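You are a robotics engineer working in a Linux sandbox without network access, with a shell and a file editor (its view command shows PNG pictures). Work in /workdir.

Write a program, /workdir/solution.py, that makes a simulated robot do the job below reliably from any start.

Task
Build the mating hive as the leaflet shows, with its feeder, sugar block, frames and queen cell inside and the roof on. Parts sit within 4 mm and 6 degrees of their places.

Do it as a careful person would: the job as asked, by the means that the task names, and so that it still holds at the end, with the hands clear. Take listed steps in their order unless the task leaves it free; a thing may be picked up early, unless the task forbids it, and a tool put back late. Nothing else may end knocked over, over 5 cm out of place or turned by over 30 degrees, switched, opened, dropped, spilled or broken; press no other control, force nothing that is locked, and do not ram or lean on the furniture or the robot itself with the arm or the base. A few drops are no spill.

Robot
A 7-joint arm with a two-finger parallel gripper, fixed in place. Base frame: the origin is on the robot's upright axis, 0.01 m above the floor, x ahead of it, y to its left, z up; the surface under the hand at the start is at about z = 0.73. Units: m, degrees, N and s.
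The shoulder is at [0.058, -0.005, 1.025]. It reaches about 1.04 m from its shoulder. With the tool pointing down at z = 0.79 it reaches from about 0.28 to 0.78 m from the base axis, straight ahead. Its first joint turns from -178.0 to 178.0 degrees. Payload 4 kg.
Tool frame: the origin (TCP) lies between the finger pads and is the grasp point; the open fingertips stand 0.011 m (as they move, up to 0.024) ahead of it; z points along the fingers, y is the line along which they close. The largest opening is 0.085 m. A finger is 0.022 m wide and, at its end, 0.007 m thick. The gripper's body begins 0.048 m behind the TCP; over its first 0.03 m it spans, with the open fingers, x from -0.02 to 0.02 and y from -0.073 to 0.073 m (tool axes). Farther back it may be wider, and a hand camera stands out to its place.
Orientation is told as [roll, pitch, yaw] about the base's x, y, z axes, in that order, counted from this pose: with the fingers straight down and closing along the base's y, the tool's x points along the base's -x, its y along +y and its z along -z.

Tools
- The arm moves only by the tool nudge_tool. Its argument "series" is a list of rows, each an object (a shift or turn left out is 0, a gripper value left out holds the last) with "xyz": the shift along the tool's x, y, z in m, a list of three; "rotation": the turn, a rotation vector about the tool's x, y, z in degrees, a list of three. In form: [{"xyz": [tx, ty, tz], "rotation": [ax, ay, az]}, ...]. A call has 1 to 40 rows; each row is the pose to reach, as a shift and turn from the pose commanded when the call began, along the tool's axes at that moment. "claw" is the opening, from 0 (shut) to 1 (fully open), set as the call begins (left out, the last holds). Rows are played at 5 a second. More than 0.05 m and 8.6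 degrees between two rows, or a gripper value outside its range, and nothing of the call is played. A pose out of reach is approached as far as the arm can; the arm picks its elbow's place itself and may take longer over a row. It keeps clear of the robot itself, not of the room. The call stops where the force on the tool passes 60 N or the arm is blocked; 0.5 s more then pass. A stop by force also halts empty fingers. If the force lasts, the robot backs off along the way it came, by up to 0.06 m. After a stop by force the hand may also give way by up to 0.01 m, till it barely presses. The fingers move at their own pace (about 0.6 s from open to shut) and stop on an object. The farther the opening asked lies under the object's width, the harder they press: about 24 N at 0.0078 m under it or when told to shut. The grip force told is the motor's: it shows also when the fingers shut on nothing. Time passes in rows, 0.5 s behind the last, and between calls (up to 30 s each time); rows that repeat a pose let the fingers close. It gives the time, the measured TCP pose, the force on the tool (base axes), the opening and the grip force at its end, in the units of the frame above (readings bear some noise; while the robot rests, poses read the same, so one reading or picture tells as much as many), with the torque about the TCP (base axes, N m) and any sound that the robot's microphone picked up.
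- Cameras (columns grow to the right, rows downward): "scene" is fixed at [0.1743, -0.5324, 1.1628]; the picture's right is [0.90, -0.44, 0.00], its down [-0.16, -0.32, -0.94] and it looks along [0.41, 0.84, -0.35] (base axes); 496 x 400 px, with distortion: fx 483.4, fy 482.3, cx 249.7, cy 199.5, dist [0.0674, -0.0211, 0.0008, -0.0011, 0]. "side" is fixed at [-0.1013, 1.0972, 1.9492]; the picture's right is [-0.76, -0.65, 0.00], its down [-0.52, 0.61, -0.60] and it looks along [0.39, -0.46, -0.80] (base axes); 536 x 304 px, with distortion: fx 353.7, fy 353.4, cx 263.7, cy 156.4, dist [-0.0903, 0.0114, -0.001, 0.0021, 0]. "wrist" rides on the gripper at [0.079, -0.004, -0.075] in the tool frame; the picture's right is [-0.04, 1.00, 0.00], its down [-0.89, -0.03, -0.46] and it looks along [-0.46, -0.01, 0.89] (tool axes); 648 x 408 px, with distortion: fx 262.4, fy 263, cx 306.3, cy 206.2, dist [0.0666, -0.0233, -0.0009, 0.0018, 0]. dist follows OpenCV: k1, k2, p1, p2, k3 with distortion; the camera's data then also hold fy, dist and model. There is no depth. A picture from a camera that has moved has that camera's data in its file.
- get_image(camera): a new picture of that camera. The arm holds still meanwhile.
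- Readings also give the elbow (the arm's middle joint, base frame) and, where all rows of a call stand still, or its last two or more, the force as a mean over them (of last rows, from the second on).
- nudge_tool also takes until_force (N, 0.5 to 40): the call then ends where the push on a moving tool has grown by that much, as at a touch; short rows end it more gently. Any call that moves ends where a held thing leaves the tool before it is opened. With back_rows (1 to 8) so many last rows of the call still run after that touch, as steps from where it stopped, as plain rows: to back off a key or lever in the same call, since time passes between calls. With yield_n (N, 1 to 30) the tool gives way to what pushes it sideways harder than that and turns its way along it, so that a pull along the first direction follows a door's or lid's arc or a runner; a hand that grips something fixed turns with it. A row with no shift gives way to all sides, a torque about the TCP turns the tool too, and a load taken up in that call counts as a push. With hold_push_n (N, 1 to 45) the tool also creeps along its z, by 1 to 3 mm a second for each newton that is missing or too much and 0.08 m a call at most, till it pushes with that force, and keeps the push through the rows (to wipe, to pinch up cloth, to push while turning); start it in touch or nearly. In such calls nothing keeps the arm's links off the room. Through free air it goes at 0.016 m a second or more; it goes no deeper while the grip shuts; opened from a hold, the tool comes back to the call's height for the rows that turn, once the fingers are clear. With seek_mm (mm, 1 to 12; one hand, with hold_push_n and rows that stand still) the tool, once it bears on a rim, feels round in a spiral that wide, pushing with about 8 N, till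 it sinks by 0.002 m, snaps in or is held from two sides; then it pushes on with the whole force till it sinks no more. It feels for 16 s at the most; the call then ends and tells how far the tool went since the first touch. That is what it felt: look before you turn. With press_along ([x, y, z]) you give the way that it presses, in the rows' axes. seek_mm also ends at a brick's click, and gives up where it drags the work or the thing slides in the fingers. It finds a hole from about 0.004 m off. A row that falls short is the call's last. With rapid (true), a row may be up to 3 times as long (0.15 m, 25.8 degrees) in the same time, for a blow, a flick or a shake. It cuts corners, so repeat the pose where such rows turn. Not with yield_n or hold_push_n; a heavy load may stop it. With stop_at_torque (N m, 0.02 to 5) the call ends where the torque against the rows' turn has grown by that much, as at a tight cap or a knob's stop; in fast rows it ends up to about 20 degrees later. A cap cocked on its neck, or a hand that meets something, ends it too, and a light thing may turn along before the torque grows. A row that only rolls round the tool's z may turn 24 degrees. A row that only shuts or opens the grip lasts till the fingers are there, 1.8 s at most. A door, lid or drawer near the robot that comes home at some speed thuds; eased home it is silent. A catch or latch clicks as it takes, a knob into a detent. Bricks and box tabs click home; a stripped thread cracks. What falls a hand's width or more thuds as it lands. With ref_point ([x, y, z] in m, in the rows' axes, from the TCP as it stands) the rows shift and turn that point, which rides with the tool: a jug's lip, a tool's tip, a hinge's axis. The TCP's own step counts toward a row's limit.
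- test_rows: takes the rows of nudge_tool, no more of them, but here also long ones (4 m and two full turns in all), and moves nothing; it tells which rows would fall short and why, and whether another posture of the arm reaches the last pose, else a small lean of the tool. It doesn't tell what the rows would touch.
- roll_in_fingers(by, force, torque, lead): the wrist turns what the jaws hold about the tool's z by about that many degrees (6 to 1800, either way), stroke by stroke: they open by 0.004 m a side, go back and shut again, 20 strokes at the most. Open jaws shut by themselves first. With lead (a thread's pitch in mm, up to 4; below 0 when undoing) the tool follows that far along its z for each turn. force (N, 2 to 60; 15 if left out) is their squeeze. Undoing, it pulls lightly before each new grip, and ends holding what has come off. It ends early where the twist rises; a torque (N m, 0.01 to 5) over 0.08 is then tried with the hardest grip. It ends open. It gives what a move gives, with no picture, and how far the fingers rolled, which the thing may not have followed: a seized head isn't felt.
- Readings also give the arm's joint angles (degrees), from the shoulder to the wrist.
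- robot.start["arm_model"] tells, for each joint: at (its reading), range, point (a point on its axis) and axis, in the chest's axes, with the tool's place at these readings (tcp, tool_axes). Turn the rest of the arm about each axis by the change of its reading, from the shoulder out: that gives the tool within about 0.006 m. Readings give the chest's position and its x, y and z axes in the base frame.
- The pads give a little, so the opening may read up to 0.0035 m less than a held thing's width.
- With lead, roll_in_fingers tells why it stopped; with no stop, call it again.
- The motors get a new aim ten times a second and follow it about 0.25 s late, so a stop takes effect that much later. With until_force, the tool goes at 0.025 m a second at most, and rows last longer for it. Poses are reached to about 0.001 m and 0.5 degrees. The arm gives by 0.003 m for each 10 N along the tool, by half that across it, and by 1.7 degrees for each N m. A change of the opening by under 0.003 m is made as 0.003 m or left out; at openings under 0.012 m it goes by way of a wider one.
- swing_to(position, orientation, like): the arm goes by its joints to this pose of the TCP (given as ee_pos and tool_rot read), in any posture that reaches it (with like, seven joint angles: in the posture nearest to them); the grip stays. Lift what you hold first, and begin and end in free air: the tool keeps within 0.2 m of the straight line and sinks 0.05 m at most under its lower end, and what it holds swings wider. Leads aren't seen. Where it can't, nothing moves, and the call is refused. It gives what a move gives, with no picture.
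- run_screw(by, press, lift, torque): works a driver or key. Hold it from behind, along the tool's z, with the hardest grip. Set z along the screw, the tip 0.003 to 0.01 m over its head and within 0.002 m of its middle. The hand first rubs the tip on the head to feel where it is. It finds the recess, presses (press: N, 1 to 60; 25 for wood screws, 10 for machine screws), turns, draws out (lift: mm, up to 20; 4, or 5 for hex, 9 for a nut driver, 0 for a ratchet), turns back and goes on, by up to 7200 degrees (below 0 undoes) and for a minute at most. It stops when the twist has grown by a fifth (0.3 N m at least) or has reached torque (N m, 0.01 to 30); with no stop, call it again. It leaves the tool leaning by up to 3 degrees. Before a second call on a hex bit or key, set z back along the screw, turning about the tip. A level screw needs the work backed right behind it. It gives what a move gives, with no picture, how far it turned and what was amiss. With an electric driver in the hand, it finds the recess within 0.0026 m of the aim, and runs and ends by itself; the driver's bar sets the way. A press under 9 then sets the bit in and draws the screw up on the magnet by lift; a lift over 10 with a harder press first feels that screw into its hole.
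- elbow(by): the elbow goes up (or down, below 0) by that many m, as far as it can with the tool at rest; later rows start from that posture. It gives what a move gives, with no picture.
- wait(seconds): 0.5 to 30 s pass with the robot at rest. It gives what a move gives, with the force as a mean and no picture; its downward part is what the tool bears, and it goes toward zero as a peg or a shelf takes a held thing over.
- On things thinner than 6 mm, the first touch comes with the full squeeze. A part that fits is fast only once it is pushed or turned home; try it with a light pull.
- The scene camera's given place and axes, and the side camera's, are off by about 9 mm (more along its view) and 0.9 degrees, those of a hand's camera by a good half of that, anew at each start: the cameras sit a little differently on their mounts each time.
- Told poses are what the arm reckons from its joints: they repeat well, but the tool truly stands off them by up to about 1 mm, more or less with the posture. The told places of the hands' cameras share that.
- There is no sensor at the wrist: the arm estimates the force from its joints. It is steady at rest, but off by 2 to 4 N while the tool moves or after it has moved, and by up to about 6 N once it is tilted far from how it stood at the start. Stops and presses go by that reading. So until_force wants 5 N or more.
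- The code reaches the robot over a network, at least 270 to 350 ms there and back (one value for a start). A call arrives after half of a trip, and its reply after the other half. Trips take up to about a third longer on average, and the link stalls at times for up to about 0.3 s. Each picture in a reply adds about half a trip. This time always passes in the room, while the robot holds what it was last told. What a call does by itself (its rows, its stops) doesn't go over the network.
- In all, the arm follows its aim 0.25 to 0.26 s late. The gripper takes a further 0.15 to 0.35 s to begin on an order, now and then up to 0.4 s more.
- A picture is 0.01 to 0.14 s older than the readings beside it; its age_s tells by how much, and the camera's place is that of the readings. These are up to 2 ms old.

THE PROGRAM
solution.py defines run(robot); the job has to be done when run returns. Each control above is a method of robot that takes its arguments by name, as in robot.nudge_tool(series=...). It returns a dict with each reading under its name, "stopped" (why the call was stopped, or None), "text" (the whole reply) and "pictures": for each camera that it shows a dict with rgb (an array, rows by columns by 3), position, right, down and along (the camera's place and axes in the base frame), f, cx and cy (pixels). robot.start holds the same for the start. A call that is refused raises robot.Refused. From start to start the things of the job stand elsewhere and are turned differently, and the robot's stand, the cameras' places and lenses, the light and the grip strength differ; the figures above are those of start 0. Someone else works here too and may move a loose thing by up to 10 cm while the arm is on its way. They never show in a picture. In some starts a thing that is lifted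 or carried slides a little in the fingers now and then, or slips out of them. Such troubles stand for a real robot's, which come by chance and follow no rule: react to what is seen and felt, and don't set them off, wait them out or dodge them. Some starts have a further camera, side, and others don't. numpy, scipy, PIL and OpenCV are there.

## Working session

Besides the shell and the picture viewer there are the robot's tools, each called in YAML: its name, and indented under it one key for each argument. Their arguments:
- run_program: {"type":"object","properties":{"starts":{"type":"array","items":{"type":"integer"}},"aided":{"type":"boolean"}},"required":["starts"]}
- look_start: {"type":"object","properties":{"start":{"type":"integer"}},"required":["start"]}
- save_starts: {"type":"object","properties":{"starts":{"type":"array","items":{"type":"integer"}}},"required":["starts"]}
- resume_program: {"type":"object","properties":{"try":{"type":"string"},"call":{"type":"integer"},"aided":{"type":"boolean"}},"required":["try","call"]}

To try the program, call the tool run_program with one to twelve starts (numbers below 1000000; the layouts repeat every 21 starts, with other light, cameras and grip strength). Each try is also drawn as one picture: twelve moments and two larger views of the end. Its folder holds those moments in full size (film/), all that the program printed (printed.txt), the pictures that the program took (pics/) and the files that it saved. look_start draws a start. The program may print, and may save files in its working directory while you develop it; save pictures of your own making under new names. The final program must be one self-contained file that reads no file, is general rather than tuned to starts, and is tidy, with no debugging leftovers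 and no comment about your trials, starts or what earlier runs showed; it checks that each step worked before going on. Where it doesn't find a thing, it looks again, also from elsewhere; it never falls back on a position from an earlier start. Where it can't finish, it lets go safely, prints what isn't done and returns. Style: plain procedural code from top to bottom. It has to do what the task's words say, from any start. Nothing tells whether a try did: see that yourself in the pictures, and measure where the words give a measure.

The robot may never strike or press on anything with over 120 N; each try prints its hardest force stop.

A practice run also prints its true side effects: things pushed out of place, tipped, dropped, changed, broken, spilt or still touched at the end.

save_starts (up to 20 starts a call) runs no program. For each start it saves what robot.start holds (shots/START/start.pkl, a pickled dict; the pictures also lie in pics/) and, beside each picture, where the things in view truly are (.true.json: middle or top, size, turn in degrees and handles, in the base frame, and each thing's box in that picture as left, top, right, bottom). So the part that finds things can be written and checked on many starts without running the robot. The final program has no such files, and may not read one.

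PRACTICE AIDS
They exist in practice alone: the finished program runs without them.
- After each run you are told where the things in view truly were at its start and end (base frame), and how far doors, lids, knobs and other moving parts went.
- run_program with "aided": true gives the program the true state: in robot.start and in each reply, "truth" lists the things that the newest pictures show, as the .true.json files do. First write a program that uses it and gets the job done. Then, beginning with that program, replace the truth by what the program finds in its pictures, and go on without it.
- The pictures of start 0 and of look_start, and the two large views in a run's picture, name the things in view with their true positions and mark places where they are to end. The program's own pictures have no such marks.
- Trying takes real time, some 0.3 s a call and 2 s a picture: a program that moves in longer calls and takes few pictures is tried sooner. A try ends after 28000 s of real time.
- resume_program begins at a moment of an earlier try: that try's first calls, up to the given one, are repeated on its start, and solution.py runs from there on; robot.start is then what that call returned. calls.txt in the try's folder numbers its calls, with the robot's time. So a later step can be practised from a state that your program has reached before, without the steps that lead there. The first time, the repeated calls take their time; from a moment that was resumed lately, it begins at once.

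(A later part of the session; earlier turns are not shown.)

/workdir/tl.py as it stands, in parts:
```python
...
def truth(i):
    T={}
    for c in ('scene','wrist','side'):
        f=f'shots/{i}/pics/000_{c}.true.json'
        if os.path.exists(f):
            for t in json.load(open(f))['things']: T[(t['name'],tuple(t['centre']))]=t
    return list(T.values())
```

```bash
cd /workdir; python - <<'E'
import tl,numpy as np
st=tl.start(8); print(np.round(st['arm_model']['range'],1).tolist())
E
cat > src/a_geom.py <<'E'
import functools
import itertools

import cv2
import numpy as np
from scipy.spatial import ConvexHull, cKDTree
from scipy.spatial.transform import Rotation

MM = 0.001
DEG = np.pi / 180
UP = np.array([0.0, 0.0, 1.0])
FINGERS_DOWN = np.diag([-1.0, 1.0, -1.0])


# ---------------------------------------------------------------- poses (4 x 4 matrices)

def pose(position=(0, 0, 0), axes=np.eye(3)):
    T = np.eye(4)
    T[:3, :3], T[:3, 3] = axes, position
    return T


def spin(vector):
    return cv2.Rodrigues(np.array(vector, float))[0]


def turn_of(axes):
    return Rotation.from_matrix(axes[:3, :3]).as_rotvec()


def upright(position, yaw=0.0):
    return pose(position, spin([0, 0, yaw]))


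def yaw_of(T):
    return np.arctan2(T[1, 0] - T[0, 1], T[0, 0] + T[1, 1])


def inv(T):
    return pose(-T[:3, :3].T @ T[:3, 3], T[:3, :3].T)


def put(T, points):
    return points @ T[:3, :3].T + T[:3, 3]


def shifted(T, by):
    return pose(T[:3, 3] + by, T[:3, :3])


def raised(T, by):
    return shifted(T, UP * by)


def nudged(T, step):
    """T shifted by step[:3] and turned about its own origin by step[3:], in its parent's axes."""
    return pose(T[:3, 3] + step[:3], spin(step[3:]) @ T[:3, :3])


def gap(A, B):
    """The step that nudges A onto B."""
    return np.r_[B[:3, 3] - A[:3, 3], turn_of(B[:3, :3] @ A[:3, :3].T)]


def size(v):
    return np.linalg.norm(v, axis=-1)


def unit(v):
    return v / np.maximum(size(v), 1e-12)[..., None]


def dot(a, b):
    return np.sum(a * b, -1)


def grid(*axes):
    return np.stack(np.meshgrid(*axes, indexing="ij"), -1).reshape(-1, len(axes))
E
cat > src/b_models.py <<'E'


# ---------------------------------------------------------------- the shapes of the things (mm)

def block(x0, x1, y0, y1, z0, z1, colour=None, corner=0.0, rim=None, hole=False):
    """A box whose upright edges are rounded by `corner` and whose level edges by `rim`."""
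    low, high = np.sort(np.array([[x0, y0, z0], [x1, y1, z1]]) * MM, axis=0)
    return dict(middle=(low + high) / 2, half=(high - low) / 2, colour=colour, hole=hole,
                corner=corner * MM, rim=(corner if rim is None else rim) * MM)


def slab(x, y, z0, z1, *rest, **more):
    return block(-x, x, -y, y, z0, z1, *rest, **more)


def disc(radius, z0, z1, colour=None, rim=0.0, x=0.0, hole=False):
    return block(x - radius, x + radius, -radius, radius, z0, z1, colour, radius, rim, hole)


NOTCHES = [(-74.8, 9.7), (-38.8, 9.7), (-2.9, 9.7), (28.0, 6.7)]
TEETH = [-95.25] + [x + side * half for x, half in NOTCHES for side in (-1, 1)] + [95.25]
POST = [(110, 115.9, 44, 71, 122), (88.8, 110, 65.1, 71, 122),
        (95.8, 110, 50.9, 65.1, 116), (88.8, 99.7, 44, 54.8, 116)]
RAILS = [(100, 7.4), (60, 3.3), (20, 7.4), (-20, 5.9), (-60, 7.4), (-100, 5.9)]
SHAPES = {
    "floor": [block(-149.5, 118, -73, 73, 0, 16, "brown", 1.7),
              block(-148, -117.5, -40, 40, 16, 16.2, "blue"),
              block(46.6, 51.5, -36, 36, 16, 22.4, "wood")]
             + [block(a * x0, a * x1, b * y0, b * y1, 16, z, "wood", 0.3)
                for x0, x1, y0, y1, z in POST for a in (1, -1) for b in (1, -1)],
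    "stand": [slab(122.3, 125, 0, 8, "brown", 1.0)]
             + [block(x + s * g, x + s * (g + 6.5), -90, -10, 8, 29.5, "brown")
                for x, g in RAILS for s in (1, -1)]
             + [block(-70, 70, y + s * 5.9, y + s * 12.4, 8, 29.5, "brown")
                for y in (60, 105) for s in (1, -1)],
    "plug block": [slab(42, 22, 0, 34, "wood")],
    "feeder": [slab(23.6, 42.6, 0, 58, "orange", 5.1, 2.3),
               slab(20.7, 39.7, 3, 58, "orange", 2.0, 0.0, hole=True)],
    "sugar block": [slab(18.5, 36, 0, 72, "white", 4.5)],
    "end wall": [slab(4.6, 50.3, 0, 100, "white", 0.9)],
    "entrance wall": [slab(4.6, 50.3, 0, 100, "blue", 0.9)],
    "side wall": [slab(95.25, 4.7, 0, 90, "green", 1.3)]
                 + [block(x0, x1, -4.7, 4.7, 90, 100, "green", 1.3)
                    for x0, x1 in zip(TEETH[::2], TEETH[1::2])],
    "frame": [slab(9.1, 64.5, 77.9, 87.6, "wood", 1.1), slab(3, 47.8, 0, 77.9)]
             + [block(-6.3, 6.3, s * 47.8, s * 53.5, 0, 77.9, "wood") for s in (1, -1)],
    "excluder": [slab(6.2, 64.5, 77.9, 87.6, "red", 1.1), slab(2.2, 53.3, 0, 77.9, "red")],
    "cover": [slab(109.1, 64.1, 0, 6, "wood", 0.45), slab(25.1, 6.8, 6, 22, "wood", 1.5),
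              disc(7.2, 0, 6, "wood", x=-57.2, hole=True), disc(13.1, 0, 6, "wood", x=71.8, hole=True)],
    "bung": [disc(16.9, 5.6, 20, "brick", 0.8), disc(12, 0, 5.6)],
    "queen cell": [disc(10.5, 27.5, 42, "yellow", 0.8), disc(6.2, 19, 27.5, "yellow"), disc(4.5, 0, 19)],
    "roof": [slab(124.2, 79.4, 0, 41, "grey", 2.1), slab(39.1, 9.4, 41, 65, "wood", 2.5)],
}


def fingertip(width):
    """How far the fingertips stand ahead of the TCP at this opening."""
    return np.sqrt(0.0575 ** 2 - (width / 2 - 0.0057) ** 2) - 0.033


def hand_shape(width):
    """The hand in the tool's axes; the first two blocks are the finger ends."""
    h, t = width / 2 / MM, fingertip(width) / MM
    finger = [(11, h, h + 7.5, t - 16, t), (11, h, h + 12, t - 38, t - 16),
              (14, h + 1, h + 18, t - 46, t - 32), (19.5, h + 1, h + 31, t - 58, t - 42),
              (19.5, 6, max(h + 31, 64), -96, t - 58)]
    return ([block(-x, x, s * y0, s * y1, z0, z1) for x, y0, y1, z0, z1 in finger for s in (1, -1)]
            + [slab(20, 45, -100, -62), slab(38, 38, -150, -85), block(-60, -35, -20, 20, -128, -82),
               block(-46, 90, -48, 48, -320, -145)])


def solid(shape):
    return [b for b in shape if not b["hole"]]


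def boxes(shape, T):
    """The blocks of a shape at pose T, one to a row: middle, half size and axes."""
    rows = np.array([np.r_[b["middle"], b["half"], T[:3, :3].T.ravel()] for b in solid(shape)])
    rows[:, :3] = put(T, rows[:, :3])
    return rows


def corners(rows):
    signs = grid(*[[-1, 1]] * 3)
    return (rows[:, None, :3] + (signs * rows[:, None, 3:6]) @ rows[:, 6:].reshape(-1, 3, 3)).reshape(-1, 3)


def clearance(first, second, enough=0.02):
    """The least distance between two sets of boxes (by separating axes), up to `enough`."""
    spans = [dot(np.abs(r[:, 6:].reshape(-1, 3, 3)).swapaxes(1, 2), r[:, None, 3:6]) for r in (first, second)]
    apart = np.abs(first[:, None, :3] - second[:, :3]) - spans[0][:, None] - spans[1]
    i, j = np.nonzero(apart.max(-1) < enough)
    if not len(i):
        return enough
    a, b = first[i, 6:].reshape(-1, 3, 3), second[j, 6:].reshape(-1, 3, 3)
    axes = np.concatenate([a, b, unit(np.cross(a[:, :, None], b[:, None])).reshape(-1, 9, 3)], 1)
    room = (np.abs(dot(axes, (first[i, :3] - second[j, :3])[:, None]))
            - dot(np.abs(axes @ a.swapaxes(1, 2)), first[i, None, 3:6])
            - dot(np.abs(axes @ b.swapaxes(1, 2)), second[j, None, 3:6]))
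    return min(enough, np.where(size(axes) > 0.5, room, -1).max(1).min())
E
cat > src/d_motion.py <<'E'


# ---------------------------------------------------------------- the arm

SHOULDER = np.array([0.06, 0.0, 1.025])
UPPER_ARM, FOREARM, HAND = 0.4208, 0.3143, 0.3095
FULL_OPENING = 0.085
NOW = {}


class Trouble(Exception):
    """A step didn't work out."""


def posture(T):
    """With the elbow up: the distance from shoulder to wrist, and the wrist's twist, bend and roll."""
    reach = T[..., :3, 3] - HAND * T[..., :3, 2] - SHOULDER
    stretch, ahead, aside = size(reach), unit(reach), unit(np.cross(UP, reach))
    level = np.clip((stretch ** 2 + FOREARM ** 2 - UPPER_ARM ** 2) / (2 * stretch * FOREARM), -1, 1)[..., None]
    forearm = ahead * level + np.cross(aside, ahead) * np.sqrt(1 - level ** 2)
    hinge = unit(np.cross(forearm, T[..., :3, 2]))
    return (stretch, np.arccos(np.clip(dot(hinge, aside), -1, 1)),
            np.arccos(np.clip(dot(forearm, T[..., :3, 2]), -1, 1)),
            np.arctan2(dot(hinge, T[..., :3, 0]), -dot(hinge, T[..., :3, 1])))


def strain(T):
    """0 where the arm is at ease with this tool pose, above 1 where it can't take it."""
    stretch, twist, bend, roll = posture(T)
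    return np.max([0 * stretch, (stretch - 0.68) / 0.042, (0.42 - stretch) / 0.08, (twist / DEG - 70) / 40,
                   (bend / DEG - 100) / 16, (35 - bend / DEG) / 17, (np.abs(roll) / DEG - 135) / 33], axis=0)


def polar(T):
    out = T[:2, 3] - SHOULDER[:2]
    return np.array([np.arctan2(out[1], out[0]), size(out), T[2, 3]])


def from_polar(bearing, radius, height):
    return np.array([SHOULDER[0] + radius * np.cos(bearing), SHOULDER[1] + radius * np.sin(bearing), height])


def note(reply):
    axes = Rotation.from_euler("xyz", reply["tool_rot"], degrees=True).as_matrix() @ FINGERS_DOWN
    NOW.update(tool=pose(reply["ee_pos"], axes), width=reply["gripper_width"],
               force=np.array(reply["wrist_force"]), stopped=reply["stopped"])


def play(robot, poses, **options):
    """One call of the arm through these tool poses; keeps track of the pose that is commanded."""
    start = NOW["aim"]
    steps = [inv(start) @ T for T in poses]
    note(robot.nudge_tool(series=[dict(xyz=T[:3, 3].tolist(), rotation=(turn_of(T) / DEG).tolist())
                                  for T in steps], **options))
    if not NOW["stopped"]:
        NOW["aim"] = poses[-1]
    elif "row's line" in NOW["stopped"]:
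        way = gap(start, poses[-1])
        NOW["aim"] = nudged(start, way * dot(gap(start, NOW["tool"])[:3], way[:3]) / max(dot(way[:3], way[:3]), 1e-9))
    else:
        NOW["aim"] = NOW["tool"]
    return not NOW["stopped"]


def glide(robot, poses, pace=0.03, turn=6.0, **options):
    """Go through these tool poses, by `pace` metres and `turn` degrees a row at most; False if stopped."""
    poses = [NOW["aim"]] + list(poses)
    legs = [gap(A, B) for A, B in zip(poses, poses[1:])]
    marks = np.r_[0, np.cumsum([max(size(g[:3]) / pace, size(g[3:]) / DEG / turn, 1e-6) for g in legs])]
    calls = int(marks[-1] // 37) + 1
    for call in range(calls):
        length = marks[-1] / calls
        speeds = np.ones(int(np.ceil(length)))
        if pace > 0.005 and length > 2:
            speeds = np.r_[0.4, speeds[1:], 0.6, 0.25]
        rows = []
        for mark in length * (call + np.cumsum(speeds) / speeds.sum()):
            k = min(np.searchsorted(marks, mark), len(legs)) - 1
            rows.append(nudged(poses[k], legs[k] * (mark - marks[k]) / (marks[k + 1] - marks[k])))
        if not play(robot, rows, **options):
            return False
    return True


def set_opening(robot, width):
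    play(robot, [NOW["aim"]], claw=float(np.clip(width / FULL_OPENING, 0, 1)))


def within_reach(T, radius=None):
    """T, moved toward or away from the robot to the nearest place to `radius` that is easy to reach."""
    bearing, own, height = polar(T)
    radii = np.r_[own if radius is None else radius, np.arange(0.25, 0.95, 0.01)]
    options = np.array([pose(from_polar(bearing, r, height), T[:3, :3]) for r in radii])
    return options[np.argmin(np.abs(radii - radii[0]) + 2 * np.maximum(strain(options) - 0.8, 0))]


def swings(A, B):
    """The ways of swinging round the robot from A to B that the wrist allows, the shortest first."""
    change = B[:3, :3] @ A[:3, :3].T
    tip = turn_of(spin([0, 0, -yaw_of(change)]) @ change)
    for yaw in sorted(yaw_of(change) + np.array([0, -2, 2]) * np.pi, key=abs):
        count = 2 + int(max(abs(yaw) / (8 * DEG), size(tip) / (8 * DEG), size(gap(A, B)[:3]) / 0.04))
        way = np.array([within_reach(pose(from_polar(*(polar(A) + t * (polar(B) - polar(A)))),
                                          spin([0, 0, t * yaw]) @ spin(t * tip) @ A[:3, :3]))
                        for t in np.linspace(0, 1, count)])
        if strain(way[1:-1]).max(initial=0) < 1.15 and np.abs(np.diff(posture(way)[3])).max() < 1:
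            yield list(way)


def straightened(T):
    axis = np.cross(T[:3, 2], -UP)
    return pose(T[:3, 3], spin(unit(axis) * np.arccos(np.clip(-T[2, 2], -1, 1))) @ T[:3, :3])
E
cat > dev.py <<'E'


import pickle as _pickle, time as _time
_run = run
class _Log:
    def __init__(s, robot):
        s._r = robot; s.Refused = robot.Refused; s.start = robot.start; s.log = [('start', {}, s._slim(robot.start), None)]
    def _slim(s, r):
        r = dict(r); r['pictures'] = {k: {a: b for a, b in p.items() if a != 'rgb'} for k, p in r.get('pictures', {}).items()}; return r
    def __getattr__(s, name):
        def call(**kw):
            r = getattr(s._r, name)(**kw); s.log.append((name, kw, s._slim(r), dict(tool=NOW.get('tool'), width=NOW.get('width'), tag=NOW.get('tag')))); return r
        return call
def run(robot):
    L = _Log(robot); t0 = _time.time()
    try: _run(L)
    finally:
        _pickle.dump(L.log, open('log.pkl', 'wb')); print('real', round(_time.time() - t0), 'cpu', round(_time.process_time()), 'pictures', sum(l[0] == 'get_image' for l in L.log))
E
cat > ex3.py <<'E'
def viewpoint(target, distance, roll, lean, lift=12):
    bearing = polar(pose(target))[0]
    axes = spin([0, 0, bearing]) @ spin([0, -lean * DEG, 0]) @ spin([0, 0, np.pi + roll * DEG]) @ FINGERS_DOWN
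    camera = pose(axes=axes) @ NOW["eye"]
    return pose(target - distance * camera[:3, :3] @ [0, -np.sin(lift * DEG), np.cos(lift * DEG)] - camera[:3, 3], axes)
def go(robot,T):
    A=NOW['aim']; a=within_reach(straightened(A)); b=within_reach(straightened(T))
    h=1.0; a=within_reach(raised(a,max(0,h-a[2,3]))); b=within_reach(raised(b,max(0,h-b[2,3])))
    way=next(swings(A,T),None) if size(gap(A,T)[3:])<1 else None
    glide(robot,(way or next(swings(a,b)))+[T],0.04,8)
def run(robot):
    note(robot.start); NOW['aim']=NOW['tool']; w=robot.start['pictures']['wrist']
    NOW['eye']=inv(NOW['tool'])@pose(w['position'],Rotation.from_matrix(np.array([w['right'],w['down'],w['along']]).T).as_matrix())
    s=robot.start['pictures']['scene']; c=np.array(s['position'])+np.array(s['along'])*(0.8-s['position'][2])/s['along'][2]
    b0=polar(pose(c))[0]; sg=1 if polar(NOW['tool'])[0]<b0 else -1; fl=None
    for k in range(-2,3):
        go(robot,viewpoint(from_polar(b0+sg*k*26*DEG,0.68,0.74),0.42,0,27,8)); NOW['tag']='survey'
        for t in robot.get_image(camera='wrist')['truth']:
            if t['name']=='hive floor': fl=t
    c=np.array(fl['centre'])
    for roll,lean in ((-140,30),(-75,0),(0,35),(60,0),(130,15)):
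        for l in range(lean,60,5):
            T=viewpoint(c,0.27,roll,l)
            if strain(T)<0.9: break
        else: print('no view',roll); continue
        go(robot,T); NOW['tag']='calib'; robot.get_image(camera='wrist'); print(roll,l,T[2,3].round(2),(gap(T,NOW['tool'])*[1e3,1e3,1e3,57,57,57]).round(1))
E
cat src/a_geom.py src/b_models.py src/d_motion.py ex3.py dev.py > solution.py
cat > fake.py <<'E'
import tl, numpy as np
from scipy.spatial.transform import Rotation as Rot
class Fake:
    class Refused(Exception): pass
    def __init__(s,i,G):
        s.start=tl.start(i); s.G=G; s.i=i; s.T=G['pose'](s.start['ee_pos'],Rot.from_euler('xyz',s.start['tool_rot'],degrees=True).as_matrix()@G['FINGERS_DOWN']); s.rows=0; s.worst=0; s.low=9
    def nudge_tool(s,series,**kw):
        G=s.G; P=[s.T]+[s.T@G['pose'](r['xyz'],Rot.from_rotvec(r['rotation'],degrees=True).as_matrix()) for r in series]; assert len(series)<=40
        for A,B in zip(P,P[1:]):
            g=G['gap'](A,B); assert np.linalg.norm(g[:3])<=0.05 and np.degrees(np.linalg.norm(g[3:]))<=8.6,g
        s.T=P[-1]; s.rows+=len(series); s.worst=max(s.worst,G['strain'](np.array(P[3:]+P[-1:])).max()); s.low=min(s.low,min(p[2,3] for p in P))
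        return dict(ee_pos=s.T[:3,3],tool_rot=Rot.from_matrix(s.T[:3,:3]@G['FINGERS_DOWN']).as_euler('xyz',degrees=True),gripper_width=0.085,wrist_force=[0,0,0],stopped=None)
    def get_image(s,camera): return dict(truth=tl.truth(s.i))
E
python - <<'E' | grep -v "0. -0.\| 0.  0."
import fake
G={}; exec(open('solution.py').read(),G)
for i in range(21):
    f=fake.Fake(i,G); G['_run'](f); print('start',i,f.rows,round(f.worst,2),round(f.low,3))
E
```

```text
[[-175.0, 175.0], [-126.0, 126.0], [-175.0, 175.0], [2.0, 145.0], [-175.0, 175.0], [-117.0, 117.0], [-175.0, 175.0]]
no view 0
start 0 149 0.79 0.952
no view -140
no view 0
start 1 115 0.3 0.965
no view 0
start 2 133 0.81 0.966
no view 0
start 3 128 0.67 0.972
no view -140
no view 0
start 4 115 0.16 0.984
-140 30 0.97 [0. 0. 0. 0. 0. 0.]
no view 0
start 5 135 0.7 0.969
no view -140
no view 0
start 6 121 0.23 0.974
no view 0
130 15 0.97 [0. 0. 0. 0. 0. 0.]
start 7 130 0.75 0.957
no view -140
no view 0
start 8 109 0.2 0.972
no view 0
60 0 0.99 [0. 0. 0. 0. 0. 0.]
start 9 128 0.59 0.976
no view 0
start 10 143 0.77 0.975
no view 0
start 11 155 0.82 0.97
no view 0
start 12 129 0.57 0.977
no view -140
no view 0
start 13 108 0.17 0.963
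-140 30 0.97 [0. 0. 0. 0. 0. 0.]
no view 0
start 14 142 0.66 0.972
no view 0
start 15 136 0.82 0.968
no view 0
start 16 132 0.89 0.964
no view 0
start 17 137 0.67 0.982
no view 0
start 18 125 0.5 0.99
no view 0
60 5 1.0 [0. 0. 0. 0. 0. 0.]
start 19 137 0.7 0.98
no view 0
start 20 132 0.71 0.971
```

```bash
cd /workdir; python - <<'E'
s=open('ex3.py').read()
s=s.replace("def viewpoint(target, distance, roll, lean, lift=12):","def viewpoint(target, distance, roll, lean, sway=0, lift=12):").replace("spin([0, -lean * DEG, 0])","spin([sway * DEG, -lean * DEG, 0])").replace("0.42,0,27,8)","0.42,0,24,0,8)")
a=s.index("    for roll,lean in")
s=s[:a]+'''    P=grid(np.arange(-130,131,26),np.arange(0,46,9),[-24,-12,0,12,24]); P=P[size(P[:,1:])<44]; C=np.array([viewpoint(c,0.27,*p) for p in P]); ok=(strain(C)<0.7)&(C[:,2,3]>0.95); P,C=P[ok],C[ok]
    pick=[int(np.argmin(P[:,0]+P[:,1]))]; W=P*[0.3,1,1]
    while len(pick)<5: pick.append(int(np.argmax(size(W[:,None]-W[pick]).min(1))))
    for k in sorted(pick):
        T=C[k]; go(robot,T); NOW['tag']='calib'; robot.get_image(camera='wrist'); print(P[k],T[2,3].round(2),(gap(T,NOW['tool'])*[1e3,1e3,1e3,57,57,57]).round(1))
'''
open('ex3.py','w').write(s)
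E
cat src/a_geom.py src/b_models.py src/d_motion.py ex3.py dev.py > solution.py
python - <<'E' | tail -20
import fake
G={}; exec(open('solution.py').read(),G)
for i in range(21):
    f=fake.Fake(i,G); G['_run'](f); print('start',i,f.rows,round(f.worst,2),round(f.low,3))
E
```

```text
[130  36 -24] 0.96 [ 0. -0.  0. -0.  0.  0.]
start 17 161 0.66 0.956
[-130    0  -24] 0.98 [ 0.  0.  0. -0.  0.  0.]
[-78  36  24] 0.97 [ 0.  0.  0. -0.  0. -0.]
[26  0 24] 0.98 [ 0.  0.  0. -0. -0.  0.]
[ 52   0 -24] 0.99 [ 0.  0.  0. -0. -0. -0.]
[130  36  12] 0.95 [ 0.  0.  0. -0. -0. -0.]
start 18 148 1.3 0.955
[-130    9  -24] 0.97 [ 0. -0. -0. -0.  0. -0.]
[-104   36   24] 0.96 [-0. -0. -0.  0.  0. -0.]
[ 0  9 12] 0.98 [ 0. -0. -0. -0.  0. -0.]
[ 52   9 -24] 0.99 [ 0. -0. -0. -0.  0. -0.]
[104  27  24] 0.96 [-0. -0. -0. -0.  0. -0.]
start 19 152 0.68 0.956
[-130    0  -24] 0.97 [-0.  0.  0.  0.  0. -0.]
[-52  27  24] 0.96 [-0.  0.  0. -0. -0. -0.]
[ 26   0 -12] 0.99 [-0. -0.  0.  0. -0. -0.]
[130   0  24] 0.97 [-0.  0. -0. -0.  0. -0.]
[130  36 -24] 0.95 [ 0. -0.  0.  0.  0. -0.]
start 20 158 0.43 0.95
```

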